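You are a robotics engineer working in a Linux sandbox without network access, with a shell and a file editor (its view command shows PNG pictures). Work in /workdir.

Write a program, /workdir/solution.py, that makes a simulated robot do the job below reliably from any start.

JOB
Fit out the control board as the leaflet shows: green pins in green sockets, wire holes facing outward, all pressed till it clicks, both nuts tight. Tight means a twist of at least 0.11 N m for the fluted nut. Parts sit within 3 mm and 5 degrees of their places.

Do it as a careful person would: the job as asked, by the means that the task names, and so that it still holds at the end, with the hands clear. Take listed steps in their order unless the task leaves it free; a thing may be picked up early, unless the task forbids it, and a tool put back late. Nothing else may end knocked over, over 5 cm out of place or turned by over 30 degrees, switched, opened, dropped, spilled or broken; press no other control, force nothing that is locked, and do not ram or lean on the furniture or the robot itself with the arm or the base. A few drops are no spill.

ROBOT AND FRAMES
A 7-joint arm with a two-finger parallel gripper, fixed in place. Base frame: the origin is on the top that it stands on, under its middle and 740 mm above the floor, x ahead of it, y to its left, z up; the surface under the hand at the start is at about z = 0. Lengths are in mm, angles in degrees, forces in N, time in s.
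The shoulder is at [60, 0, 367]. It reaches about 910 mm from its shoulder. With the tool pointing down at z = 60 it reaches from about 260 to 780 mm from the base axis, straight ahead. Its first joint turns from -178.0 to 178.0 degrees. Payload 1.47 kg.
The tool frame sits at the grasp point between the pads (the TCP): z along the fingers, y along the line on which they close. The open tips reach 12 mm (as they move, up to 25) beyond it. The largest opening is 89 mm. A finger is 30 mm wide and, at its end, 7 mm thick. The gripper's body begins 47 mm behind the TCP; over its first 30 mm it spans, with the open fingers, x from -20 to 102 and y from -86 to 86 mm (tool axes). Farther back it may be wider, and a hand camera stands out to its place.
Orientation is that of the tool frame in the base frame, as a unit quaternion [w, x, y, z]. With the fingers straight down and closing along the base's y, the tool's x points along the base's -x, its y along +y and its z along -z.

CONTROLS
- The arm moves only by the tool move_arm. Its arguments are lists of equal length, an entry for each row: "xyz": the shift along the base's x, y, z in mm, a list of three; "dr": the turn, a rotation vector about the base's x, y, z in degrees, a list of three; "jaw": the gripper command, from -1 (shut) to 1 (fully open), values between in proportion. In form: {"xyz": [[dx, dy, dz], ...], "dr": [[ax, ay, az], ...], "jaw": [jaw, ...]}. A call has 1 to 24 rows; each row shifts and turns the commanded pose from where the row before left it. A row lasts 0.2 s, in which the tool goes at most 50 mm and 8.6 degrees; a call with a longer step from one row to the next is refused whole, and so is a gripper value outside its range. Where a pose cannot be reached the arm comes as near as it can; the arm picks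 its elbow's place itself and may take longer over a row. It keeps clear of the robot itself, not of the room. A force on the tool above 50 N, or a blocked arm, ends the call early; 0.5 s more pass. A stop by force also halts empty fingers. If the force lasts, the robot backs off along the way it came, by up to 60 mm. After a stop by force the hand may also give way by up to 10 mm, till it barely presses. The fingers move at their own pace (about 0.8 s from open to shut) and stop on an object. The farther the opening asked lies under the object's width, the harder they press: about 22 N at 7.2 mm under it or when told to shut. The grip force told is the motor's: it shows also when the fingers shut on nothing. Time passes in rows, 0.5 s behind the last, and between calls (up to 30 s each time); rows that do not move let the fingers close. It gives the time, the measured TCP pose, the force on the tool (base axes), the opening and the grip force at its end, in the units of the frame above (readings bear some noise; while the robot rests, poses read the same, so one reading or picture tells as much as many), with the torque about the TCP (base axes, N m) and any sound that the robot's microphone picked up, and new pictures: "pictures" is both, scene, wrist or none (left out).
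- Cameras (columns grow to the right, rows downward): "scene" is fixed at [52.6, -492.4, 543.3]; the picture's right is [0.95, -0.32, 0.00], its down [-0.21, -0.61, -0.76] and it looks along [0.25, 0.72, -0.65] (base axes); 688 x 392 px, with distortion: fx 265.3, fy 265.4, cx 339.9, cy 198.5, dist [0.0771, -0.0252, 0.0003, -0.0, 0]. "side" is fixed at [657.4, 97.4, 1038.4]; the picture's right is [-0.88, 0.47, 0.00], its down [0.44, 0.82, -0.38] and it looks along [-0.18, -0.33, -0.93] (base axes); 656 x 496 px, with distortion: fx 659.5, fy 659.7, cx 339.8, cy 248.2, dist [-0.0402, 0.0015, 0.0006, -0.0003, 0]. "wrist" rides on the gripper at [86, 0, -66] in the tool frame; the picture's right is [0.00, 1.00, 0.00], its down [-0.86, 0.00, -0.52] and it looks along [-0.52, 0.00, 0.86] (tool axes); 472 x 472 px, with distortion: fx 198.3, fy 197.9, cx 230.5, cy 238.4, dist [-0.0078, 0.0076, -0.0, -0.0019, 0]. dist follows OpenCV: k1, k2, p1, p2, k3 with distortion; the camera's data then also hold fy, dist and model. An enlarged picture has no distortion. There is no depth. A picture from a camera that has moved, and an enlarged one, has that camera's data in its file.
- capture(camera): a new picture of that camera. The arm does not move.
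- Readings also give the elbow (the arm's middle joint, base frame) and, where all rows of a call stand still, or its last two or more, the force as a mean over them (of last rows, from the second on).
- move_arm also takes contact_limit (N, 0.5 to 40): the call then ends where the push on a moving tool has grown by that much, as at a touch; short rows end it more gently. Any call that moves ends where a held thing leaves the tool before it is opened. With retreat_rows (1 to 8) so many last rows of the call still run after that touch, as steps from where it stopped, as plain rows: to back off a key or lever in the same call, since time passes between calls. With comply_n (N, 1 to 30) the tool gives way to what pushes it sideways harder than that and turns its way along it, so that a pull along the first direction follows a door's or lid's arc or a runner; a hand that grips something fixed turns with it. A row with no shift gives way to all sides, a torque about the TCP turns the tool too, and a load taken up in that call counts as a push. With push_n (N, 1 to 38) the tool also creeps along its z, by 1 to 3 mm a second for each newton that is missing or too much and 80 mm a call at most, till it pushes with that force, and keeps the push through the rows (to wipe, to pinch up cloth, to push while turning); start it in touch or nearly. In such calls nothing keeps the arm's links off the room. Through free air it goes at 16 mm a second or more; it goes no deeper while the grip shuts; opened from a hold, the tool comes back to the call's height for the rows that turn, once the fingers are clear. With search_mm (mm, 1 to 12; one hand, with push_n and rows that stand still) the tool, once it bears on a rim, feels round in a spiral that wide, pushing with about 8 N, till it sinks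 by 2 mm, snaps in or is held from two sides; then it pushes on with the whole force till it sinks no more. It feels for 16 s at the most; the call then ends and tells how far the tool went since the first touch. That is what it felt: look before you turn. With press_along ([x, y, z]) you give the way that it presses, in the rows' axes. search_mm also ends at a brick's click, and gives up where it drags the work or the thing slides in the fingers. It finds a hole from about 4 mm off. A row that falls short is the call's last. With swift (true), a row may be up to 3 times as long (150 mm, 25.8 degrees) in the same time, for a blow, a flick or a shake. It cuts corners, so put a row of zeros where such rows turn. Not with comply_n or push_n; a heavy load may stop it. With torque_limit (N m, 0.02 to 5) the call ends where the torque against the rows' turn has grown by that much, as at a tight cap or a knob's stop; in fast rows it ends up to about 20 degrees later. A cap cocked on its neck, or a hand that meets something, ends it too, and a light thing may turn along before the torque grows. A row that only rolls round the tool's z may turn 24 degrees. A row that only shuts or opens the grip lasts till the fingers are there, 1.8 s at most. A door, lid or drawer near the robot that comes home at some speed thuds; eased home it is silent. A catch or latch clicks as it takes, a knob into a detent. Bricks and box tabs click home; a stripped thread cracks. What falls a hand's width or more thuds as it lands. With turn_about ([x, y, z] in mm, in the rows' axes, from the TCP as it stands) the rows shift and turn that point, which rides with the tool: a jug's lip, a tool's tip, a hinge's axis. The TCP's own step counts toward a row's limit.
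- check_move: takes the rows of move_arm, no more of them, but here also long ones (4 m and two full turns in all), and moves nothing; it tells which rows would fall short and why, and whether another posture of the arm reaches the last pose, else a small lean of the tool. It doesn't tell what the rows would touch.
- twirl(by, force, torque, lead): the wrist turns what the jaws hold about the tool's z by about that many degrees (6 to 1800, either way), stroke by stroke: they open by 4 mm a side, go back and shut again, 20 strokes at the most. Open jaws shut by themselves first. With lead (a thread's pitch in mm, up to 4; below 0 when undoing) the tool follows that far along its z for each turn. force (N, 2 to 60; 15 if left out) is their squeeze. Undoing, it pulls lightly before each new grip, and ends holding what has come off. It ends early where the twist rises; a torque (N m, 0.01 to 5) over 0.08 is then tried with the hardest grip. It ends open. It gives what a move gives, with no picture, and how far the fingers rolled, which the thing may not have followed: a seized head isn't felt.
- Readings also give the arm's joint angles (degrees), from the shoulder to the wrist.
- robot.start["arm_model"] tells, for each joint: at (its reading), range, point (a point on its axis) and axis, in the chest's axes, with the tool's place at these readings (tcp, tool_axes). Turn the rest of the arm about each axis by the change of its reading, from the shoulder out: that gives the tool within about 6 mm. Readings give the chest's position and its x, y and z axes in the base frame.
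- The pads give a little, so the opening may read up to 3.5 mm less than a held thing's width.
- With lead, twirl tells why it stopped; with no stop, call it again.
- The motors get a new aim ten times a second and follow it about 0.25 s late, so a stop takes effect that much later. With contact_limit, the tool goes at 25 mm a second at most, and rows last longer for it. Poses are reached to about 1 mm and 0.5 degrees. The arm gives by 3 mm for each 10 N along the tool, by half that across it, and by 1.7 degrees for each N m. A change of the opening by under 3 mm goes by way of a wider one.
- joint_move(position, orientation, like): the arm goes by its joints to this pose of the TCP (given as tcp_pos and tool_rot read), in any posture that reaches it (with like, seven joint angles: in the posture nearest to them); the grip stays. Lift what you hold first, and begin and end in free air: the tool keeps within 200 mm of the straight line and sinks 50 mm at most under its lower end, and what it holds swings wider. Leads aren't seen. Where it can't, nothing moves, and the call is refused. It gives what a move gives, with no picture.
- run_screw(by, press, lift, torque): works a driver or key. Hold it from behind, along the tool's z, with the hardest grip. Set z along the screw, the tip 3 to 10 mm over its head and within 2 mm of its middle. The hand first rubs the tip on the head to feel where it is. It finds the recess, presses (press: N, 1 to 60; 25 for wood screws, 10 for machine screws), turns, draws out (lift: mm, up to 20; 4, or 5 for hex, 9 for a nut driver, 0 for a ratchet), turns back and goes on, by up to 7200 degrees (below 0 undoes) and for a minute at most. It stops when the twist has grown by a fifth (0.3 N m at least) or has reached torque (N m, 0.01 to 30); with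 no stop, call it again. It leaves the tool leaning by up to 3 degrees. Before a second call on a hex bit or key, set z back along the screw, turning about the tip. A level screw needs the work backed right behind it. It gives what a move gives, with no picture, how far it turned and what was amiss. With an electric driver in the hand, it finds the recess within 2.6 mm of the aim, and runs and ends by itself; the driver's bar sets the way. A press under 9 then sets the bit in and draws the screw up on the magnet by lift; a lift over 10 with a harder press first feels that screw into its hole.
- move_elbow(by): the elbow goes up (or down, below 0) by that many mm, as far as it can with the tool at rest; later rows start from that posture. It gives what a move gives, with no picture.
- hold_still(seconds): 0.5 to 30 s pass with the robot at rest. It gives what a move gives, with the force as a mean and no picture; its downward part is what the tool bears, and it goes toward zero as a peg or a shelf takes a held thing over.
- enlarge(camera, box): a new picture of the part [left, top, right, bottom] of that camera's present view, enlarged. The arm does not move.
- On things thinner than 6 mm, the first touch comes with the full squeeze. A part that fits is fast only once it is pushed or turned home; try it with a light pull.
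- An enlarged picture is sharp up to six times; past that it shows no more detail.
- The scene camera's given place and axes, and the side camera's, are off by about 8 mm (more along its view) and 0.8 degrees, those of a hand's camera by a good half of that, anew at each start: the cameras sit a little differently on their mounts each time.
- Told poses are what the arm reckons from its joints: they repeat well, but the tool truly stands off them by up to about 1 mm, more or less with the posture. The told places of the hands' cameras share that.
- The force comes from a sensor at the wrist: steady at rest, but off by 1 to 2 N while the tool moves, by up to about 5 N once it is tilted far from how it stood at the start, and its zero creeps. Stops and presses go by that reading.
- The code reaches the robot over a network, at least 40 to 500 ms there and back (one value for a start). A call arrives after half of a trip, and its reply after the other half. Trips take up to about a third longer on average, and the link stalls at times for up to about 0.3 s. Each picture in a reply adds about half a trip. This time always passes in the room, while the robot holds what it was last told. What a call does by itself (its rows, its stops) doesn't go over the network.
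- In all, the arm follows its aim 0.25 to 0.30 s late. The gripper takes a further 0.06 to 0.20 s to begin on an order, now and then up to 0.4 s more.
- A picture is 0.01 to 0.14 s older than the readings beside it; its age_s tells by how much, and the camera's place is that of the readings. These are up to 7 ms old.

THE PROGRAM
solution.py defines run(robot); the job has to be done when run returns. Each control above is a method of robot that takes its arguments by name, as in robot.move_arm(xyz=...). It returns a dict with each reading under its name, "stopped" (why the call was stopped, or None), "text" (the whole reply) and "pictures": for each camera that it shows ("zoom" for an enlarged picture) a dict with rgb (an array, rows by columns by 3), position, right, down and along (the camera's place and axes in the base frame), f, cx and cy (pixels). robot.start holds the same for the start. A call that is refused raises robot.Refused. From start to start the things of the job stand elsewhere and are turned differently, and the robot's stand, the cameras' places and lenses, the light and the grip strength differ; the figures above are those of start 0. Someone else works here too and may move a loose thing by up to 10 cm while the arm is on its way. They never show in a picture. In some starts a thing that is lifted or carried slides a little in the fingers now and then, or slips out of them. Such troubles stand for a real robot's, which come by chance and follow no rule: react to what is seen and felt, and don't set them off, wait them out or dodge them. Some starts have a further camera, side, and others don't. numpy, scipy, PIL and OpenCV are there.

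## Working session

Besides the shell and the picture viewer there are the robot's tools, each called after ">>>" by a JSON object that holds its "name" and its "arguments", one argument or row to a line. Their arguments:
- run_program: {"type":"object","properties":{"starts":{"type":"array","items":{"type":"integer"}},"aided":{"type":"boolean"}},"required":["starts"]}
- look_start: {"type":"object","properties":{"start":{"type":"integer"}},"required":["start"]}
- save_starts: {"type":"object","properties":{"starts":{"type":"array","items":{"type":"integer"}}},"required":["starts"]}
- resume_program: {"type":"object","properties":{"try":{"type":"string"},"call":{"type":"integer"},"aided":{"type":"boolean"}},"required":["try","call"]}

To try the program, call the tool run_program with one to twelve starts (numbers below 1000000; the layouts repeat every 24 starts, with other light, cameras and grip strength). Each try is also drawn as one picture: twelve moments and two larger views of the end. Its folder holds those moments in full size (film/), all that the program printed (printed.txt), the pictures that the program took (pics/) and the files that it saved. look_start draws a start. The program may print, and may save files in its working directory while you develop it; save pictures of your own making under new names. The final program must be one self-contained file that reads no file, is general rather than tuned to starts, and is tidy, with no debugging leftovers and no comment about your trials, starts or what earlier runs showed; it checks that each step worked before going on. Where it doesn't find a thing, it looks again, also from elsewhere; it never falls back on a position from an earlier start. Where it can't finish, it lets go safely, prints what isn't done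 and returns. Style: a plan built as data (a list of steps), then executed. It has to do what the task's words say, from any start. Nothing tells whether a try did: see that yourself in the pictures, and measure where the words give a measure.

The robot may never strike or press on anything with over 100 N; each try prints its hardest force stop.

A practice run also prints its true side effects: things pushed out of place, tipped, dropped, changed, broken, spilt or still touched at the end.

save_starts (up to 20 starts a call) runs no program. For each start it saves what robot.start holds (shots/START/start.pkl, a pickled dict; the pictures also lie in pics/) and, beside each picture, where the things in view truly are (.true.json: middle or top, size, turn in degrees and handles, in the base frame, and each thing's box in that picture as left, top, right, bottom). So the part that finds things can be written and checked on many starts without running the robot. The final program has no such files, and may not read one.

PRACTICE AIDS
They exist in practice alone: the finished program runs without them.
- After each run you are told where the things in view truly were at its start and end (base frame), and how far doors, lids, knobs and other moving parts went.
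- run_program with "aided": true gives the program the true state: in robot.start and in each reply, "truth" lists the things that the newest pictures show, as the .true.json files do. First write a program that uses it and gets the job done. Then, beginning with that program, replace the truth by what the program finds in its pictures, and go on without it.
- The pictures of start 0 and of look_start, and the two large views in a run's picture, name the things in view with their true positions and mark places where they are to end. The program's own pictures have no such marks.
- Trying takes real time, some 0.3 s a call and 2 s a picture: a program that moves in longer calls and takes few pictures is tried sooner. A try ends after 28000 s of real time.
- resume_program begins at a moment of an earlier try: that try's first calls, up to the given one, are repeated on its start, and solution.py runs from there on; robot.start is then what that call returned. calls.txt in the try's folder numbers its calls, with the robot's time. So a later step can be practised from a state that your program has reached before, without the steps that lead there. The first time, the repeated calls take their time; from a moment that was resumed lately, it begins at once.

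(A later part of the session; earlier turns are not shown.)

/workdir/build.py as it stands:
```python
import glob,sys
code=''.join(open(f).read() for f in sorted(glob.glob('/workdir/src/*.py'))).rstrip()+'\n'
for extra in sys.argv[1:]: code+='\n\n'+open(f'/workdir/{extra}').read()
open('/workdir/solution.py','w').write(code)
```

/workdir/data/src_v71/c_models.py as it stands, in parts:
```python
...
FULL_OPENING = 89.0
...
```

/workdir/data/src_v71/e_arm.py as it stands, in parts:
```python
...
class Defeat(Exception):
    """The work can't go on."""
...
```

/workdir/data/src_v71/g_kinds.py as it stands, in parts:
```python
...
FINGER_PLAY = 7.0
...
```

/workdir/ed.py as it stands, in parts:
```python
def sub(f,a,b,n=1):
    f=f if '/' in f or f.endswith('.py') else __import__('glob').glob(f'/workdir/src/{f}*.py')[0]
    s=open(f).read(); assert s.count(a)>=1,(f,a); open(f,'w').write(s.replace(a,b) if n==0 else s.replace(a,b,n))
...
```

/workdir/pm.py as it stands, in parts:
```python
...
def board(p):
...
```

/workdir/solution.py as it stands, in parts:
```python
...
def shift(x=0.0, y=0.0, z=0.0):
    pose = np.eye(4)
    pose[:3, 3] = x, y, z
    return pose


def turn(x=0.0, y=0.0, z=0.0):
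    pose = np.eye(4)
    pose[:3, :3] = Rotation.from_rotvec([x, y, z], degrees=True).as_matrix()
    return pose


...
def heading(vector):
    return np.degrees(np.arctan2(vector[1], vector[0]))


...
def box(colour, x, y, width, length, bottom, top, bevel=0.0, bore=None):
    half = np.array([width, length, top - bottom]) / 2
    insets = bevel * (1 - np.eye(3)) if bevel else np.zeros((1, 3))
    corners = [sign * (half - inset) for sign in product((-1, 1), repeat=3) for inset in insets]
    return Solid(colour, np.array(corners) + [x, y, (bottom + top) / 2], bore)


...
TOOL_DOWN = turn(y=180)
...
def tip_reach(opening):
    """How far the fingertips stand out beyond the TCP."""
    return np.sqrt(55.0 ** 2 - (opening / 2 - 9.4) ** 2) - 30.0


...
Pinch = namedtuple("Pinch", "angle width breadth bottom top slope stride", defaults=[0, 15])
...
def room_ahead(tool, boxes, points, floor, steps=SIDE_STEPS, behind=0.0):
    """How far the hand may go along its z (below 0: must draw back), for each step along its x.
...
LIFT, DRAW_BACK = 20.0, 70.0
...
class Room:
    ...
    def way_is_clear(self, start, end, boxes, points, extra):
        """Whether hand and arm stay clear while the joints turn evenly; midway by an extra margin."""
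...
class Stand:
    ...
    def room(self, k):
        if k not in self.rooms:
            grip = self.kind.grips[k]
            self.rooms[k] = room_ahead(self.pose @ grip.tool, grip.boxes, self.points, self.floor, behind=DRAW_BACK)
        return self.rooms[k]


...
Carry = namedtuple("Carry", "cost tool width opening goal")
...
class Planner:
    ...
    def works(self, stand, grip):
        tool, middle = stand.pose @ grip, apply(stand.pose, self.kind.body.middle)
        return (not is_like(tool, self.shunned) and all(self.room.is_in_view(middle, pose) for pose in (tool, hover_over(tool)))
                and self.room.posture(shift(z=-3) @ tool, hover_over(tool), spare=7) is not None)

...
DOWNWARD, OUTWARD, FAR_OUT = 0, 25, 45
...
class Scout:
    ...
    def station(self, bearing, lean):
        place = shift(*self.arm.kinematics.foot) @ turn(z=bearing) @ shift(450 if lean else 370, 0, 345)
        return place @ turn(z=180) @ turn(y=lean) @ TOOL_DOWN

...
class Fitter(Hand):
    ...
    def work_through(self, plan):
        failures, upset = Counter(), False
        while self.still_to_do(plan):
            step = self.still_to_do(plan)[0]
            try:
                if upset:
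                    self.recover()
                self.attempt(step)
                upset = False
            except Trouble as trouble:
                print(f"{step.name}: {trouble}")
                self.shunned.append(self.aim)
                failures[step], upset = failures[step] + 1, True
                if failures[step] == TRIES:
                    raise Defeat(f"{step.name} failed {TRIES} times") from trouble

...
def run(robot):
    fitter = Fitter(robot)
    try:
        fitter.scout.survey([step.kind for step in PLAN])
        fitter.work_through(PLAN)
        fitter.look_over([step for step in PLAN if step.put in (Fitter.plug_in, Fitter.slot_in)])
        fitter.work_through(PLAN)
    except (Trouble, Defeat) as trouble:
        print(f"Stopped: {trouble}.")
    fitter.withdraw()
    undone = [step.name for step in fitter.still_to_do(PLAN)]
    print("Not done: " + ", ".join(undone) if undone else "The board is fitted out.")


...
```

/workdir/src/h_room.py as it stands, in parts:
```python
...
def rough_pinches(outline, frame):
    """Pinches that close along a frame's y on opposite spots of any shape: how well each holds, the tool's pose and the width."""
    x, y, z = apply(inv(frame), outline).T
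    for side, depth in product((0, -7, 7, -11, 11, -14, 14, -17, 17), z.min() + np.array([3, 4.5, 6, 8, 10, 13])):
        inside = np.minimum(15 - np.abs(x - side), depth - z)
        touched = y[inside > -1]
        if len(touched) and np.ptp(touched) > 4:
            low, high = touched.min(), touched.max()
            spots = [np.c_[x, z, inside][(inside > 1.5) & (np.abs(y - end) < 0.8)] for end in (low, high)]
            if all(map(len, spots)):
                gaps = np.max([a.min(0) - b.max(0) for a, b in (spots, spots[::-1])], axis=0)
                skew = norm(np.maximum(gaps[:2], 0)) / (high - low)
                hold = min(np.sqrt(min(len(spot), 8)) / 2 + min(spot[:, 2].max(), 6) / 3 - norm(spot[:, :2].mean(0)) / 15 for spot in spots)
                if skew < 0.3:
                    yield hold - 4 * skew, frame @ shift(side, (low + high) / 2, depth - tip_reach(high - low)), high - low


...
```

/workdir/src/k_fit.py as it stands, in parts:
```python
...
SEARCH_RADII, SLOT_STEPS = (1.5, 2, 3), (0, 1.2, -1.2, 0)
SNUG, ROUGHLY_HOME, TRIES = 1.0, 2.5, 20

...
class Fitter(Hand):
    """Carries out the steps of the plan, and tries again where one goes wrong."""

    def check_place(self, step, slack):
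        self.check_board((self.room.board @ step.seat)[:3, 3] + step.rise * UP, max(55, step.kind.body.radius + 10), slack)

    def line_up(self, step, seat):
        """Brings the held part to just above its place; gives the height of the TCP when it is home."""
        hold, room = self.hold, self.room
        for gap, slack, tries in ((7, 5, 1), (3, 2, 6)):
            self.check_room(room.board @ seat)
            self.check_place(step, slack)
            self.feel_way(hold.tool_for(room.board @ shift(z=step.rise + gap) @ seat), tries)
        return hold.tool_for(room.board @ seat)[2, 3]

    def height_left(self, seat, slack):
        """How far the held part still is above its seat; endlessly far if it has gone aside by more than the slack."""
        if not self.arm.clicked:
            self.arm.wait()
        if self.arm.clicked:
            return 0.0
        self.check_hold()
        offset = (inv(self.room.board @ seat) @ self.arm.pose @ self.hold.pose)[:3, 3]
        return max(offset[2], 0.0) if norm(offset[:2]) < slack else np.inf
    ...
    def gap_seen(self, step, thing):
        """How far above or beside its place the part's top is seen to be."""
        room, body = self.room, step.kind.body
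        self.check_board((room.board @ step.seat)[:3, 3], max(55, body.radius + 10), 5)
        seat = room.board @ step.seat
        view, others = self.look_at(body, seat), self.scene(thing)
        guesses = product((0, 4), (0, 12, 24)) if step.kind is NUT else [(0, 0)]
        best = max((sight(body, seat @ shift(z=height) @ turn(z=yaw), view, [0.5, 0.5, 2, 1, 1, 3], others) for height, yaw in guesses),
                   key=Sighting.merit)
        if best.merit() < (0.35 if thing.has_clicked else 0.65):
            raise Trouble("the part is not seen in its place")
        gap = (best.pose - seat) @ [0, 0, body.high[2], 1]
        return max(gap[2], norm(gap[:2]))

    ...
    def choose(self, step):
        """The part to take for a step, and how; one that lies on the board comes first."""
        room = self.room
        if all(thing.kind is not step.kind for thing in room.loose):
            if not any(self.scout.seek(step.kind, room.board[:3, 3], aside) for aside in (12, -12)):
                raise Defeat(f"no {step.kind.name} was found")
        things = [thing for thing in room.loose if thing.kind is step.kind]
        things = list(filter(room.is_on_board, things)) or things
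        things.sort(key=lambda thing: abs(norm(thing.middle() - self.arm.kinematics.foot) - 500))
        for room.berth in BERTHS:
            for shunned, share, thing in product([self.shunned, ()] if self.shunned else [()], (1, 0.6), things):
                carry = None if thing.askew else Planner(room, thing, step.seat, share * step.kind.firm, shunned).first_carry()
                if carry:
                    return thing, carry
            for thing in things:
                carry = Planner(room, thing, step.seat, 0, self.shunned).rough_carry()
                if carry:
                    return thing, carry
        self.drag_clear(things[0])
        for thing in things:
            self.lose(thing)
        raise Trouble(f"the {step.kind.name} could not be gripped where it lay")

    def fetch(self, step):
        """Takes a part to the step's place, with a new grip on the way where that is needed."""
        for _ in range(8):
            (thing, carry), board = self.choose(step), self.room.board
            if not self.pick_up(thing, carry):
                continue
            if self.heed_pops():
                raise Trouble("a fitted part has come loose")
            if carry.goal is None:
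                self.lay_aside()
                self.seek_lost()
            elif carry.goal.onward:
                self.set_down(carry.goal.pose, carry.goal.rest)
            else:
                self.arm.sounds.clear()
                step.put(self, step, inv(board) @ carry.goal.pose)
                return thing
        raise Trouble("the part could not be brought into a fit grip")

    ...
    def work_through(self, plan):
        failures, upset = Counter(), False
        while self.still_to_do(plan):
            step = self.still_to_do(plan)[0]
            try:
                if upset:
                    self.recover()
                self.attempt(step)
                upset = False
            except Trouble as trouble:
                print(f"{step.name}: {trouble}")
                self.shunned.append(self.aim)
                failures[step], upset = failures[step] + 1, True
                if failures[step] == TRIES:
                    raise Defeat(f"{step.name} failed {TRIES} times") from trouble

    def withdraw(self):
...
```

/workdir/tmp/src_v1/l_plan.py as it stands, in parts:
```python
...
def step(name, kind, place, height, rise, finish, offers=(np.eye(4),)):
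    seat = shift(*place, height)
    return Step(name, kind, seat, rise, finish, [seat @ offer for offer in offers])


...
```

```bash
cd /workdir && cp -r src data/src_v72 && cat ed.py && cat > tmp/e.py <<'EOF'
import sys; sys.path.insert(0,'/workdir')
from ed import *
sub('k_fit','SNUG, ROUGHLY_HOME, TRIES = 1.0, 2.5, 20','SNUG, ROUGHLY_HOME, TRIES = 1.0, 2.5, 40')
sub('k_fit','''    """Carries out the steps of the plan, and tries again where one goes wrong."""

''','''    """Carries out the steps of the plan, and tries again where one goes wrong.

    effort: how many grips and fresh starts each step has taken so far.
    """

    def __init__(self, robot):
        super().__init__(robot)
        self.effort = Counter()

    def count_try(self, step):
        self.effort[step] += 1
        if self.effort[step] > TRIES:
            raise Defeat(f"{step.name} did not work in {TRIES} tries")

''')
sub('k_fit','''        for _ in range(8):
            (thing, carry), board''','''        for _ in range(8):
            self.count_try(step)
            (thing, carry), board''')
sub('k_fit','''        failures, upset = Counter(), False
''','''        upset = False
''')
sub('k_fit','''                failures[step], upset = failures[step] + 1, True
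                if failures[step] == TRIES:
                    raise Defeat(f"{step.name} failed {TRIES} times") from trouble
''','''                self.count_try(step)
                upset = True
''')
sub('h_room','if len(touched) and np.ptp(touched) > 4:','if len(touched) and 4 < np.ptp(touched) < FULL_OPENING - FINGER_PLAY:')
EOF
python3 tmp/e.py; cat src/d_vision.py src/dx_find.py
```

```text
def sub(f,a,b,n=1):
    f=f if '/' in f or f.endswith('.py') else __import__('glob').glob(f'/workdir/src/{f}*.py')[0]
    s=open(f).read(); assert s.count(a)>=1,(f,a); open(f,'w').write(s.replace(a,b) if n==0 else s.replace(a,b,n))
def cut(f,a,b,new):
    f=f if '/' in f or f.endswith('.py') else __import__('glob').glob(f'/workdir/src/{f}*.py')[0]
    s=open(f).read(); i=s.index(a); j=s.index(b,i+1) if b else len(s); open(f,'w').write(s[:i]+new+s[j:])
# ---------------------------------------------------------------- pictures

class View:
    """A picture with its pinhole camera; colours are relative to the bench top."""

    def __init__(self, picture, camera, bench):
        self.camera, self.f, self.centre = camera, picture["f"], np.array([picture["cx"], picture["cy"]])
        self.image = cv2.GaussianBlur(picture["rgb"].astype(np.float32), (0, 0), 0.7) / bench.astype(np.float32) + 0.05
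        self.size, self.bench = np.array(self.image.shape[1::-1]), bench

    def moved(self, change):
        view = copy(self)
        view.camera = self.camera @ change
        return view

    def project(self, points):
        local = apply(inv(self.camera), points)
        return self.f * local[..., :2] / np.maximum(local[..., 2:], 1.0) + self.centre

    def rays(self, pixels):
        return np.c_[(pixels - self.centre) / self.f, np.ones(len(pixels))] @ self.camera[:3, :3].T

    def on_level(self, pixels, height):
        rays = self.rays(pixels)
        return self.camera[:3, 3] + rays * (height - self.camera[2, 3]) / np.minimum(rays[:, 2:], -1e-3)

    def depth(self, points):
        return apply(inv(self.camera), points)[..., 2]

    def shows(self, pixels, margin=2):
        return ((pixels >= margin) & (pixels <= self.size - 1 - margin)).all(-1)

    def lookup(self, mask, pixels):
        columns, rows = np.moveaxis(np.clip(np.rint(pixels), 0, self.size - 1).astype(int), -1, 0)
        return mask[rows, columns]

    def sample(self, pixels, blur=0.0):
        pixels = pixels.astype(np.float32)
        image = cv2.GaussianBlur(self.image, (0, 0), blur) if blur > 0.6 else self.image
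        return cv2.remap(image, pixels[..., 0], pixels[..., 1], cv2.INTER_LINEAR, borderMode=cv2.BORDER_REPLICATE)


def trace(scene, source, directions):
    """Depth, colour, normal and index of what rays from a source meet in a scene of (body, pose)."""
    count = len(directions)
    depth, colour, normal, index = np.full(count, np.inf), np.zeros(count, int), np.tile(UP, (count, 1)), np.full(count, -1)
    for k, (body, pose) in enumerate(scene):
        origin, rays = apply(inv(pose), source), directions @ pose[:3, :3]
        offsets = body.centres - origin
        near = (offsets @ rays.T / norm(rays, axis=1)) ** 2 > ((offsets ** 2).sum(1) - body.radii ** 2)[:, None]
        for solid, mask in zip(body.solids, near):
            which = np.flatnonzero(mask)
            if len(which):
                reach, facing = solid.hit(origin, rays[which])
                front = reach < depth[which]
                which = which[front]
                depth[which], colour[which], index[which] = reach[front], solid.colour, k
                normal[which] = facing[front] @ pose[:3, :3].T
    return depth, colour, normal, index


def cast(scene, view, pixels):
    return trace(scene, view.camera[:3, 3], view.rays(pixels))


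Edges = namedtuple("Edges", "segment part points pixels normals contrast")
SHADE_BLIND = np.eye(3) - 0.6 / 3


def visible_edges(body, pose, others, view, step=4.0):
    """Points along the body's visible edges, and the change of colour expected across each."""
    ends = view.project(apply(pose, body.ends))
    along = ends[:, 1] - ends[:, 0]
    length = norm(along, axis=1)
    counts = np.where(length > 1.5, np.clip(np.round(length / step), 1, 200), 0).astype(int)
    segment = np.repeat(np.arange(len(counts)), counts)
    part = (np.arange(len(segment)) - (np.cumsum(counts) - counts)[segment] + 0.5) / counts[segment]
    points = body.ends[segment, 0] + part[:, None] * (body.ends[segment, 1] - body.ends[segment, 0])
    pixels = view.project(apply(pose, points))
    normals = along[segment] @ [[0, 1], [-1, 0]] / length[segment, None]
    edges = [a[view.shows(pixels, 4)] for a in (segment, part, points, pixels, normals)]
    points, pixels, normals = edges[2:]
    probes = np.concatenate([pixels + k * normals for k in (0, -0.4, 0.4, -2.0, 2.0)])
    depth, colour, facing, _ = [a.reshape(5, len(pixels), *a.shape[1:]) for a in cast([(body, pose)] + others, view, probes)]
    bent = (facing[1] * facing[2]).sum(1) < 0.5
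    keep = (depth[0] > view.depth(apply(pose, points)) - 0.3) & ((colour[1] != colour[2]) | bent)
    keep &= (colour[3] == colour[1]) & (colour[4] == colour[2])
    keep &= ((facing[3] * facing[1]).sum(1) > 0.5) & ((facing[4] * facing[2]).sum(1) > 0.5) | (colour[1] != colour[2])
    contrast = (COLOUR_MEANS[colour[2]] - COLOUR_MEANS[colour[1]]) @ SHADE_BLIND
    return Edges(*[a[keep] for a in edges], contrast[keep])


def edge_response(view, edges, reach):
    """How much each place on the edges' normals looks like the expected edge."""
    offsets = np.arange(-reach - 3, reach + 4)
    line = edges.pixels[:, None] + offsets[:, None] * edges.normals[:, None]
    tangent = (edges.normals @ [[0, 1], [-1, 0]])[:, None]
    profile = sum(view.sample(line + k * tangent) for k in (-1.2, 0, 1.2)) / 3
    change = (profile[:, 4:-2] - profile[:, 2:-4]) / ((profile[:, 6:] + profile[:, :-6] + profile[:, 3:-3]) / 3) @ SHADE_BLIND
    size = norm(edges.contrast, axis=1)
    aligned = (change * edges.contrast[:, None]).sum(2) / np.maximum(size, 1e-6)[:, None]
    return np.maximum(np.where(size[:, None] > 0.25, aligned, 0.7 * norm(change, axis=2)), 0)


def edge_peaks(response, expected, spread):
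    """The offset and the weight of the best peak near the expected offset on each line."""
    reach = response.shape[1] // 2
    left, mid, right = response[:, :-2], response[:, 1:-1], response[:, 2:]
    place = np.arange(1 - reach, reach) + 0.5 * (left - right) / np.minimum(left - 2 * mid + right, -1e-6)
    strength = np.where((mid >= left) & (mid > right), mid ** 2 / (mid ** 2 + 0.07 ** 2), 0)
    best = (strength * np.sqrt(mid) * np.exp(-0.5 * ((place - expected[:, None]) / spread) ** 2)).argmax(1)
    rows = np.arange(len(best))
    return np.clip(place[rows, best], -reach, reach), strength[rows, best]


def coarse_change(response, slope, leeway):
    """The motion that lays most edges on peaks, tried out along the ways that show most in the picture."""
    reach, rows = response.shape[1] // 2, np.arange(len(response))[:, None]
    strength = cv2.GaussianBlur((response / (response + 0.15)).astype(np.float32), (2 * reach + 1, 1), reach / 12)
    strength = np.pad(strength - strength.mean(1, keepdims=True), ((0, 0), (1, 1)))
    _, sizes, ways = np.linalg.svd(slope * leeway, full_matrices=False)
    spans = np.minimum(2.0, 0.6 * reach * np.sqrt(len(slope)) / np.maximum(sizes, 1e-9))
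    change, grid = np.zeros(6), np.linspace(-1, 1, 21)
    for pair, part in (([0, 1], 1.0), ([2, 3], 0.6), ([0, 1], 0.5), ([2, 3], 0.3)):
        trials = change + np.array(list(product(grid, grid))) @ (part * spans[pair, None] * ways[pair] * leeway)
        offsets = np.clip(np.rint(slope @ trials.T).astype(int) + reach + 1, 0, 2 * reach + 2)
        change = trials[(strength[rows, offsets].mean(0) - 0.005 * ((trials / leeway) ** 2).sum(1)).argmax()]
    return change


Fit = namedtuple("Fit", "pose quality information")


def fit_pose(body, pose, view, leeway, others=(), reaches=(12, 6, 4)):
    """Moves a body till its edges lie on the picture's; leeway tells how far it may shift along and turn about each axis."""
    frame = shift(*apply(pose, body.middle))
    local, moved, prior = inv(frame) @ pose, np.zeros(6), np.diag(np.array(leeway, float) ** -2)
    for reach in reaches:
        pose = frame @ motion(moved) @ local
        edges = visible_edges(body, pose, list(others), view)
        if len(edges.points) < 12:
            return Fit(pose, 0.0, np.zeros((6, 6)))
        response = edge_response(view, edges, reach)
        nudged = [view.project(apply(frame @ motion(moved + 0.01 * unit) @ local, edges.points)) for unit in np.eye(6)]
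        slope = np.stack([((p - edges.pixels) * edges.normals).sum(1) / 0.01 for p in nudged], 1)
        change = coarse_change(response, slope, np.array(leeway, float)) if reach > 5 else np.zeros(6)
        for spread in np.geomspace(max(3.0, reach / 3), max(1.5, reach / 6), 6):
            found, strength = edge_peaks(response, slope @ change, spread)
            weight = strength / (1 + (2.5 * (found - slope @ change) / spread) ** 2) ** 2
            information = 0.15 * (slope.T * weight) @ slope
            change = np.linalg.solve(information + prior, 0.15 * (slope.T * weight) @ found - prior @ moved)
        moved = moved + change
    tolerance = max(1.0, 0.22 * view.f / view.depth(frame[:3, 3]))
    quality = np.mean(strength * np.exp(-0.5 * ((found - slope @ change) / tolerance) ** 2))
    return Fit(frame @ motion(moved) @ local, quality, information)


def shows_own_colour(colour, normal):
    """White and metal take on the colour of what is round them, unless they face upward."""
    return (normal[:, 2] > 0.6) | ~np.isin(colour, [COLOUR_NAMES.index("white"), COLOUR_NAMES.index("metal")])


def patch_of(body, pose, view, others):
    """Pixels in which the body is to show, its colour in each, and their area in mm²; None if it hardly shows."""
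    corners = view.project(apply(pose, body.points))
    low, high = np.maximum(corners.min(0), 0), np.minimum(corners.max(0), view.size - 1)
    if (high - low < 4).any():
        return None
    step = (high - low).max() / 64
    pixels = np.mgrid[low[0]:high[0]:step, low[1]:high[1]:step].reshape(2, -1).T
    depth, colour, normal, index = cast([(body, pose)] + list(others), view, pixels)
    own = (index == 0) & shows_own_colour(colour, normal)
    return (pixels[own], colour[own], ((step * depth[own] / view.f) ** 2).sum()) if own.sum() >= 20 else None


def mean_evidence(view, pixels, colours):
    return colour_evidence(view.sample(pixels[None])[0])[np.arange(len(pixels)), colours].mean()


def agreement(body, pose, view, others=()):
    """How well the picture's colours bear out the body at this pose, and over what area in mm²."""
    patch = patch_of(body, pose, view, others)
    return (mean_evidence(view, *patch[:2]), patch[2]) if patch else (-1.0, 0.0)


def stands_out(body, pose, view, scene):
    """Whether the body explains the picture clearly better than the scene behind it does, such as a socket of its colour."""
    patch = patch_of(body, pose, view, scene)
    if not patch:
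        return False
    _, behind, _, index = cast(scene, view, patch[0])
    return mean_evidence(view, *patch[:2]) > mean_evidence(view, patch[0], np.where(index < 0, 0, behind)) + 0.3


def slide_by_colour(body, poses, view, within, level=None):
    """Slides each pose over the bench to where the colours suit it best, against a level for each pixel; the best come first."""
    middle = apply(poses[0], body.middle)
    scale = view.f / view.depth(middle)
    cells, spare = 20, int(np.ceil(within / body.radius * 18))
    step, centre = body.radius * scale / 18, view.project(middle)
    wide = centre + step * np.mgrid[-cells - spare:cells + spare + 1, -cells - spare:cells + spare + 1].T
    level = 0 if level is None else view.lookup(cv2.GaussianBlur(level, (0, 0), step / 2), wide)[..., None]
    evidence = (colour_evidence(view.sample(wide, step / 2)) - level) * view.shows(wide, 0)[..., None]
    window = wide[spare:-spare, spare:-spare].reshape(-1, 2)
    ranked = []
    for pose in poses:
        _, colour, normal, index = cast([(body, pose)], view, window)
        own, score = (index == 0) & shows_own_colour(colour, normal), np.zeros((2 * spare + 1,) * 2, np.float32)
        for k in np.unique(colour[own]):
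            stencil = (own & (colour == k)).astype(np.float32).reshape(2 * cells + 1, -1)
            score += cv2.matchTemplate(np.ascontiguousarray(evidence[..., k]), stencil, cv2.TM_CCORR)
        _, best, _, place = cv2.minMaxLoc(score)
        ends = view.on_level(centre + step * np.array([[spare, spare], place]) - step * spare, middle[2])
        ranked.append((best, shift(*(ends[1] - ends[0])) @ pose))
    return [pose for _, pose in sorted(ranked, key=lambda entry: -entry[0])]


class Sighting(namedtuple("Sighting", "pose quality agreement area")):
    """A fitted pose, with how well the edges and the colours bear it out."""

    def merit(self):
        return self.quality + 0.3 * self.agreement

    def support(self):
        return max(self.agreement, 0) * self.area * (0.3 + self.quality)

    def sharp_support(self):
        return self.support() * self.quality

    def is_convincing(self):
        return self.merit() > 0.6 and self.agreement > 0.12


def sight(body, pose, view, leeway, others=(), slack=2.5):
    """Fits a body whose edges are expected within so many mm, and rates the result."""
    reach = int(np.clip(slack * view.f / view.depth(apply(pose, body.middle)), 5, 60))
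    reaches = [r for r in (reach, reach // 2, reach // 4) if r > 4] + [4]
    fit = fit_pose(body, pose, view, leeway, others, reaches)
    return Sighting(fit.pose, fit.quality, *agreement(body, fit.pose, view, others))


def unlike(poses, count):
    """The first so many poses that are turned well away from each other."""
    chosen = []
    for pose in poses:
        if len(chosen) < count and all(norm(six_of(inv(other) @ pose)[3:]) > 25 for other in chosen):
            chosen.append(pose)
    return chosen


def search(body, rests, view, near, within, others=(), sag=0.5):
    """Finds a body that lies in one of its resting poses, turned any way, near a place on the bench."""
    trials = [shift(*near[:2]) @ turn(z=yaw) @ rest for rest in rests for yaw in range(0, 360, 15)]
    sightings = []
    for lead in unlike(slide_by_colour(body, trials, view, within), 2 + len(rests)):
        finer = [turned_about(apply(lead, body.middle), z=angle) @ lead for angle in (-9, -6, -3, 0, 3, 6, 9)]
        pose = slide_by_colour(body, finer, view, body.radius / 6)[0]
        sightings.append(sight(body, pose, view, [5, 5, sag, 0.5, 0.5, 8], others, body.radius / 25 + 1.5))
    return max(sightings, key=Sighting.support)


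def explained(view, scene):
    """For each pixel, from -1 to 1: how well the scene accounts for it. Glare counts with the smooth patch of board round it."""
    _, colour, _, index = cast(scene, view, np.mgrid[0:view.size[0]:2.0, 0:view.size[1]:2.0].T.reshape(-1, 2))
    due = np.where(index < 0, 0, colour).reshape(-1, (view.size[0] + 1) // 2)
    evidence, level = colour_evidence(view.image), np.full(view.size[::-1], -1, np.float32)
    for k in np.unique(due):
        near = cv2.resize(cv2.dilate((due == k).astype(np.uint8), np.ones((5, 5))), view.size.tolist()) > 0
        level[near] = np.maximum(level, evidence[..., k])[near]
    detail = np.subtract(*[cv2.GaussianBlur(np.log(view.image), (0, 0), blur) for blur in (1.2, 4)])
    smooth = norm(np.gradient(detail, axis=(0, 1)), axis=0).max(-1) < 0.02
    patches = ndimage.label(ndimage.binary_opening(smooth, np.ones((3, 3))))[0]
    blue = np.minimum(level, evidence[..., COLOUR_NAMES.index("pcb")]) > 0.3
    on_board = np.bincount(patches.ravel(), blue.ravel()) > 0.15 * np.bincount(patches.ravel())
    return np.where(on_board[patches] & (patches > 0), np.maximum(level, 0.8), level)


def relief(scene, low, high, spacing):
    """A grid of points on the top of the scene or the bench, between two corners."""
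    grid, source = np.mgrid[low[0]:high[0]:spacing, low[1]:high[1]:spacing, 0:1][..., 0].transpose(1, 2, 0), low + 1e5 * UP
    depth = trace(scene, source, grid.reshape(-1, 3) - source)[0].reshape(grid.shape[:2])
    return grid + np.maximum(source[2] * (1 - depth), BENCH_TOP)[..., None] * UP


def settled(body, pose, view, scene):
    """Moves a body along the line of sight till it rests on the scene or the bench."""
    ray = view.camera[:3, 3] - apply(pose, body.middle)
    ray, points = ray / ray[2], apply(pose, thinned(body.outline, 2.5))
    rises = BENCH_TOP - points[:, 2].min() + np.arange(0, 75, 0.5)
    points = points + rises[:, None, None] * ray
    low = points.min((0, 1)) - 2
    heights = ndimage.minimum_filter(relief(scene, low, points.max((0, 1)) + 2, 1.0)[..., 2], 3)
    sunk = heights[tuple(np.rint(points - low).astype(int).T[:2])].T > points[..., 2] + 0.3
    return shift(*rises[sunk.sum(1).argmin()] * ray) @ pose


def search_askew(body, view, near, within, scene):
    """Finds a body that lies any way near a point, on or against the things of a scene."""
    downs = [apply(turn(z=137.5 * k), [np.sqrt(1 - z * z), 0, z]) for k, z in enumerate(np.linspace(-1, 1, 70))]
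    trials = [shift(*near) @ turn(z=yaw) @ facing_down(down) @ shift(*-body.middle) for down in downs for yaw in range(0, 360, 20)]
    sightings = []
    for pose in unlike(slide_by_colour(body, trials, view, within, explained(view, scene)), 24):
        for leeway in ([3, 3, 0.5, 12, 12, 12], [2, 2, 0.3, 4, 4, 4]):
            sighting = sight(body, settled(body, pose, view, scene), view, leeway, scene)
            pose = sighting.pose
        sightings.append(sighting if stands_out(body, pose, view, scene) else sighting._replace(quality=0.0))
    for rested in sorted(sightings, key=Sighting.sharp_support)[-4:]:
        free = sight(body, rested.pose, view, [3, 3, 4, 6, 6, 6], scene)
        if free.quality > rested.quality + 0.06 and stands_out(body, free.pose, view, scene):
            sightings.append(free)
    return max(sightings, key=Sighting.sharp_support)


def triangulated(body, pose, first, second, scene):
    """Moves a body along the first view's line of sight to where the second shows it, and fits it to both."""
    ray = first.camera[:3, 3] - apply(pose, body.middle)
    rivals = [sight(body, shift(*step * ray / norm(ray)) @ pose, second, [0.7, 0.7, 0.7, 3, 3, 3], scene, 1.5) for step in range(-14, 7, 2)]
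    best = max(rivals, key=Sighting.merit)
    if not best.is_convincing():
        return pose
    for _ in range(3):
        frame, pose = shift(*apply(best.pose, body.middle)), best.pose
        fits = [fit_pose(body, pose, view, [2, 2, 2, 4, 4, 4], scene, (6, 4)) for view in (first, second)]
        pulls = [fit.information @ six_of(inv(frame) @ fit.pose @ inv(pose) @ frame) for fit in fits]
        change = np.linalg.solve(sum(fit.information for fit in fits) + 0.05 * np.eye(6), sum(pulls))
        best = best._replace(pose=frame @ motion(change) @ inv(frame) @ pose)
    return best.pose


Marks = namedtuple("Marks", "points normals")


def edge_marks(body, pose, view, fingers, scene):
    """Those edges of a held body that show clearly, away from the fingers and from edges behind; in the fingers' frame."""
    edges = visible_edges(body, pose, [fingers], view)
    if not len(edges.points):
        return Marks(edges.points, edges.normals)
    found, strength = edge_peaks(edge_response(view, edges, 6), np.zeros(len(edges.points)), 3.0)
    pixels, depth = edges.pixels + found[:, None] * edges.normals, view.depth(apply(pose, edges.points))
    clear = np.all([cast([(body, pose), fingers], view, pixels + [aside, 0])[3] != 1 for aside in (-7, 7)], axis=0)
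    clear &= np.equal(*[cast(scene, view, pixels + aside * edges.normals)[1] for aside in (-9, 9)]) & (strength > 0.5)
    points = apply(inv(fingers[1]), view.camera[:3, 3] + view.rays(pixels) * depth[:, None])
    return Marks(points[clear], edges.normals[clear])


def slide_of(marks, view, tool):
    """The shift between the pads that lays the marks best on the picture's edges, and how much better than none.

    Weight and pressing both act along the vertical, so that a level shift needs more evidence.
    """
    logs = np.log(view.image) @ SHADE_BLIND.astype(np.float32)
    ray = (marks.points.mean(0) - apply(inv(tool), view.camera[:3, 3])) * [1, 0, 1]
    ways = np.array([np.cross(ray, [0, 1, 0]), ray]) / norm(ray)

    def merits(image, slides):
        pixels = view.project(apply(tool, marks.points + slides[:, None]))
        sides = [cv2.remap(image, (pixels + k * marks.normals).astype(np.float32), None, cv2.INTER_LINEAR, borderMode=cv2.BORDER_REPLICATE)
                 for k in (-6, -2, 2, 6)]
        steps = norm(np.diff(sides, axis=0), axis=-1)
        peaks = np.maximum(steps[1] - 0.25 * (steps[0] + steps[2]), 0)
        return (peaks / (peaks + 0.08)).mean(1) - 0.004 * norm(slides, axis=1) - 0.025 * norm(slides @ tool[:2, :3].T, axis=1)

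    best = np.zeros(3)
    for blur, across, along in ((2.0, np.linspace(-7.2, 7.2, 49), np.linspace(-6, 6, 13)), (1.0, np.linspace(-0.5, 0.5, 13), np.linspace(-1.8, 1.8, 13))):
        image, slides = cv2.GaussianBlur(logs, (0, 0), blur), best + np.array(list(product(across, along))) @ ways
        best = slides[merits(image, slides).argmax()]
    return shift(*best), np.diff(merits(image, np.array([np.zeros(3), best])))[0]
```

```bash
cd /workdir && cat > tmp/e.py <<'EOF'
import sys; sys.path.insert(0,'/workdir')
from ed import *
sub('k_fit','''        self.effort = Counter()
''','''        self.effort, self.mishaps = Counter(), (Trouble, robot.Refused)
''')
sub('k_fit','''    effort: how many grips and fresh starts each step has taken so far.
''','''    effort: how many grips and fresh starts each step has taken so far. mishaps: the exceptions after which it tries again.
''')
sub('k_fit','''            except Trouble as trouble:
                print(f"{step.name}''','''            except self.mishaps as trouble:
                print(f"{step.name}''')
sub('k_fit','''            except Trouble as trouble:
                print(f"withdrawing''','''            except self.mishaps as trouble:
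                print(f"withdrawing''')
sub('l_plan','except (Trouble, Defeat) as trouble:','except (Defeat, *fitter.mishaps) as trouble:')
EOF
python3 tmp/e.py; python3 build.py; cat > tmp/unused.py <<'EOF'
import ast,re,collections
src=open('/workdir/solution.py').read(); t=ast.parse(src)
uses=collections.Counter()
for n in ast.walk(t):
    if isinstance(n,ast.Name) and isinstance(n.ctx,ast.Load): uses[n.id]+=1
    if isinstance(n,ast.Attribute) and isinstance(n.ctx,ast.Load): uses[n.attr]+=1
for n in ast.walk(t):
    if isinstance(n,(ast.FunctionDef,ast.ClassDef)) and not uses[n.name]: print('def',n.name,n.lineno)
    if isinstance(n,ast.Attribute) and isinstance(n.ctx,ast.Store) and not uses[n.attr]: print('attr',n.attr,n.lineno)
    if isinstance(n,(ast.Import,ast.ImportFrom)):
        for a in n.names:
            if not uses[a.asname or a.name]: print('import',a.name)
for n in t.body:
    if isinstance(n,ast.Assign):
        for m in ast.walk(n):
            if isinstance(m,ast.Name) and isinstance(m.ctx,ast.Store) and not uses[m.id]: print('global',m.id)
for f in ast.walk(t):
    if isinstance(f,ast.FunctionDef):
        loads={m.id for m in ast.walk(f) if isinstance(m,ast.Name) and isinstance(m.ctx,ast.Load)}
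        st={m.id for m in ast.walk(f) if isinstance(m,ast.Name) and isinstance(m.ctx,ast.Store)}|{a.arg for a in f.args.args}
        u=st-loads-{'_','self'}
        if u: print('local',f.name,u)
print(max(map(len,src.split('\n'))), sum(len(l)>140 for l in src.split('\n')), len(src.split('\n')))
EOF
python3 tmp/unused.py; time python3 -c "import solution"; grep -n "open(\|pickle\|truth" solution.py
```

```text
def run 2285
global _
local stage {'tipped'}
local standing_in {'body'}
154 9 2297
real	0m1.185s
user	0m1.190s
sys	0m0.095s
```

```bash
cd /workdir && python3 - <<'EOF'
import sys; sys.path.insert(0,'/workdir')
from ed import *
sub('k_fit','''        room, body = self.room, step.kind.body
        for thing in [thing for''','''        room = self.room
        for thing in [thing for''')
EOF
python3 build.py; awk 'length>138 {print FILENAME":"FNR": "$0}' src/*.py
```

```text
src/c_models.py:78:             solids += [box("lime", side * 17.55, other * 21.55, 10.7, 2.7, 8, 13), box("lime", side * 21.55, other * 17.55, 2.7, 10.7, 8, 13)]
src/dx_find.py:160:     rivals = [sight(body, shift(*step * ray / norm(ray)) @ pose, second, [0.7, 0.7, 0.7, 3, 3, 3], scene, 1.5) for step in range(-14, 7, 2)]
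src/dx_find.py:200:         sides = [cv2.remap(image, (pixels + k * marks.normals).astype(np.float32), None, cv2.INTER_LINEAR, borderMode=cv2.BORDER_REPLICATE)
src/dx_find.py:207:     for blur, across, along in ((2.0, np.linspace(-7.2, 7.2, 49), np.linspace(-6, 6, 13)), (1.0, np.linspace(-0.5, 0.5, 13), np.linspace(-1.8, 1.8, 13))):
src/f_eye.py:45:         """Finds the error, and gives the board's pose, that best explain fits of the board; each comes with its camera as told and as used."""
src/g_kinds.py:95: DRIVER_PINCHES = [Pinch(0, 13.9, 9, 10.2, 22), Pinch(90, 8.9, 14, 10.2, 22), Pinch(0, 20.4, 16, 8.2, 10.2), Pinch(90, 16.7, 20, 8.2, 10.2)]
src/g_kinds.py:97: FUSE_PINCHES = [Pinch(0, 18.8, 5, 7, 19, stride=10), Pinch(0, 19, 5, 5, 14, slope=90)] + [Pinch(0, 25, 5, 6, 13, slope=a) for a in (-48, 48)]
src/h_room.py:188:                 hold = min(np.sqrt(min(len(spot), 8)) / 2 + min(spot[:, 2].max(), 6) / 3 - norm(spot[:, :2].mean(0)) / 15 for spot in spots)
src/h_room.py:277:                     if room_ahead(turned, boxes, self.points, 0, np.zeros(1), DRAW_BACK)[0] >= 0 and self.works(self.start, inv(pose) @ turned):
src/i_scout.py:13:     rays = np.dstack([*((np.mgrid[-span:width, 0:height].T - first.size / 2) / first.f).transpose(2, 0, 1), np.ones((height, width + span))]) @ axes.T
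src/i_scout.py:97:         high = [(pose, room.posture(pose)) for pose in (self.station(self.bearing, DOWNWARD) @ shift(z=60), self.station(self.bearing, DOWNWARD))]
src/i_scout.py:102:             if all(p is not None for p in postures) and all(room.way_is_clear(a, b, boxes, points, extra) for a, b in zip(postures, postures[1:])):
src/i_scout.py:313:         """Looks again for a part: round a place, on the board, from every station, then closely all over the board; True if it is found."""
src/j_hand.py:163:             tool = shift(*top) @ turn(z=heading(top - foot) + yaw) @ turn(y=lean) @ TOOL_DOWN @ shift(15 * np.sign(lean), 0, -tip_reach(0))
src/j_hand.py:236:         poses += [perch @ turn(z=yaw) @ kind.rests[0] @ alike for perch, alike, yaw in product(room.perches(kind), kind.symmetries, (0, 180))]
```

```bash
cd /workdir && cat > tmp/e.py <<'EOF'
import sys; sys.path.insert(0,'/workdir')
from ed import *
sub('c_models','''            solids += [box("lime", side * 17.55, other * 21.55, 10.7, 2.7, 8, 13), box("lime", side * 21.55, other * 17.55, 2.7, 10.7, 8, 13)]
''','''            solids += [box("lime", side * 17.55, other * 21.55, 10.7, 2.7, 8, 13),
                       box("lime", side * 21.55, other * 17.55, 2.7, 10.7, 8, 13)]
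''')
sub('dx_find','''scene, 1.5) for step in range(-14, 7, 2)]''','''scene, 1.5)
              for step in range(-14, 7, 2)]''')
sub('dx_find','''        sides = [cv2.remap(image, (pixels + k * marks.normals).astype(np.float32), None, cv2.INTER_LINEAR, borderMode=cv2.BORDER_REPLICATE)
                 for k in (-6, -2, 2, 6)]
''','''        lines = [(pixels + k * marks.normals).astype(np.float32) for k in (-6, -2, 2, 6)]
        sides = [cv2.remap(image, line, None, cv2.INTER_LINEAR, borderMode=cv2.BORDER_REPLICATE) for line in lines]
''')
sub('dx_find','''np.linspace(-6, 6, 13)), (1.0,''','''np.linspace(-6, 6, 13)),
                                (1.0,''')
sub('f_eye','''        """Finds the error, and gives the board's pose, that best explain fits of the board; each comes with its camera as told and as used."""
''','''        """Finds the error, and gives the board's pose, that best explain some fits of the board.

        Each fit comes with its camera's pose as told and as used.
        """
''')
sub('g_kinds','''Pinch(90, 8.9, 14, 10.2, 22), Pinch(0, 20.4''','''Pinch(90, 8.9, 14, 10.2, 22),
                  Pinch(0, 20.4''')
sub('g_kinds','''Pinch(0, 19, 5, 5, 14, slope=90)] + [Pinch(0, 25, 5, 6, 13, slope=a) for a in (-48, 48)]''','''Pinch(0, 19, 5, 5, 14, slope=90),
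                Pinch(0, 25, 5, 6, 13, slope=-48), Pinch(0, 25, 5, 6, 13, slope=48)]''')
sub('h_room','''mean(0)) / 15 for spot in spots)''','''mean(0)) / 15
                           for spot in spots)''')
sub('h_room','''                    if room_ahead(turned, boxes, self.points, 0, np.zeros(1), DRAW_BACK)[0] >= 0 and self.works(self.start, inv(pose) @ turned):
                        return Carry(cost, inv(pose) @ turned, width, width + play, None)
''','''                    grip = inv(pose) @ turned
                    if room_ahead(turned, boxes, self.points, 0, np.zeros(1), DRAW_BACK)[0] >= 0 and self.works(self.start, grip):
                        return Carry(cost, grip, width, width + play, None)
''')
sub('i_scout','''    rays = np.dstack([*((np.mgrid[-span:width, 0:height].T - first.size / 2) / first.f).transpose(2, 0, 1), np.ones((height, width + span))]) @ axes.T
''','''    slopes = (np.mgrid[-span:width, 0:height].T - first.size / 2) / first.f
    rays = np.dstack([slopes, np.ones((height, width + span))]) @ axes.T
''')
sub('i_scout','''for pose in (self.station(self.bearing, DOWNWARD) @ shift(z=60), self.station(self.bearing, DOWNWARD))]''','''for pose in (self.station(self.bearing, DOWNWARD) @ shift(z=lower) for lower in (60, 0))]''')
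sub('i_scout','''            if all(p is not None for p in postures) and all(room.way_is_clear(a, b, boxes, points, extra) for a, b in zip(postures, postures[1:])):
''','''            reached = all(posture is not None for posture in postures)
            if reached and all(room.way_is_clear(a, b, boxes, points, extra) for a, b in zip(postures, postures[1:])):
''')
sub('i_scout','''"""Looks again for a part: round a place, on the board, from every station, then closely all over the board; True if it is found."""''','''"""Looks for a part round a place, on the board, from every station, then closely all over the board; True if it is found."""''')
sub('j_hand','''            tool = shift(*top) @ turn(z=heading(top - foot) + yaw) @ turn(y=lean) @ TOOL_DOWN @ shift(15 * np.sign(lean), 0, -tip_reach(0))
''','''            edge = shift(*top) @ turn(z=heading(top - foot) + yaw) @ turn(y=lean) @ TOOL_DOWN
            tool = edge @ shift(15 * np.sign(lean), 0, -tip_reach(0))
''')
sub('j_hand','''rests[0] @ alike for perch, alike, yaw in''','''rests[0] @ alike
                  for perch, alike, yaw in''')
EOF
python3 tmp/e.py; python3 build.py; python3 tmp/unused.py; python3 -c "import solution"; cp -r src data/src_v73; cp solution.py data/solution_v73.py
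```

```text
def run 2299
global _
local stage {'tipped'}
138 0 2311
```

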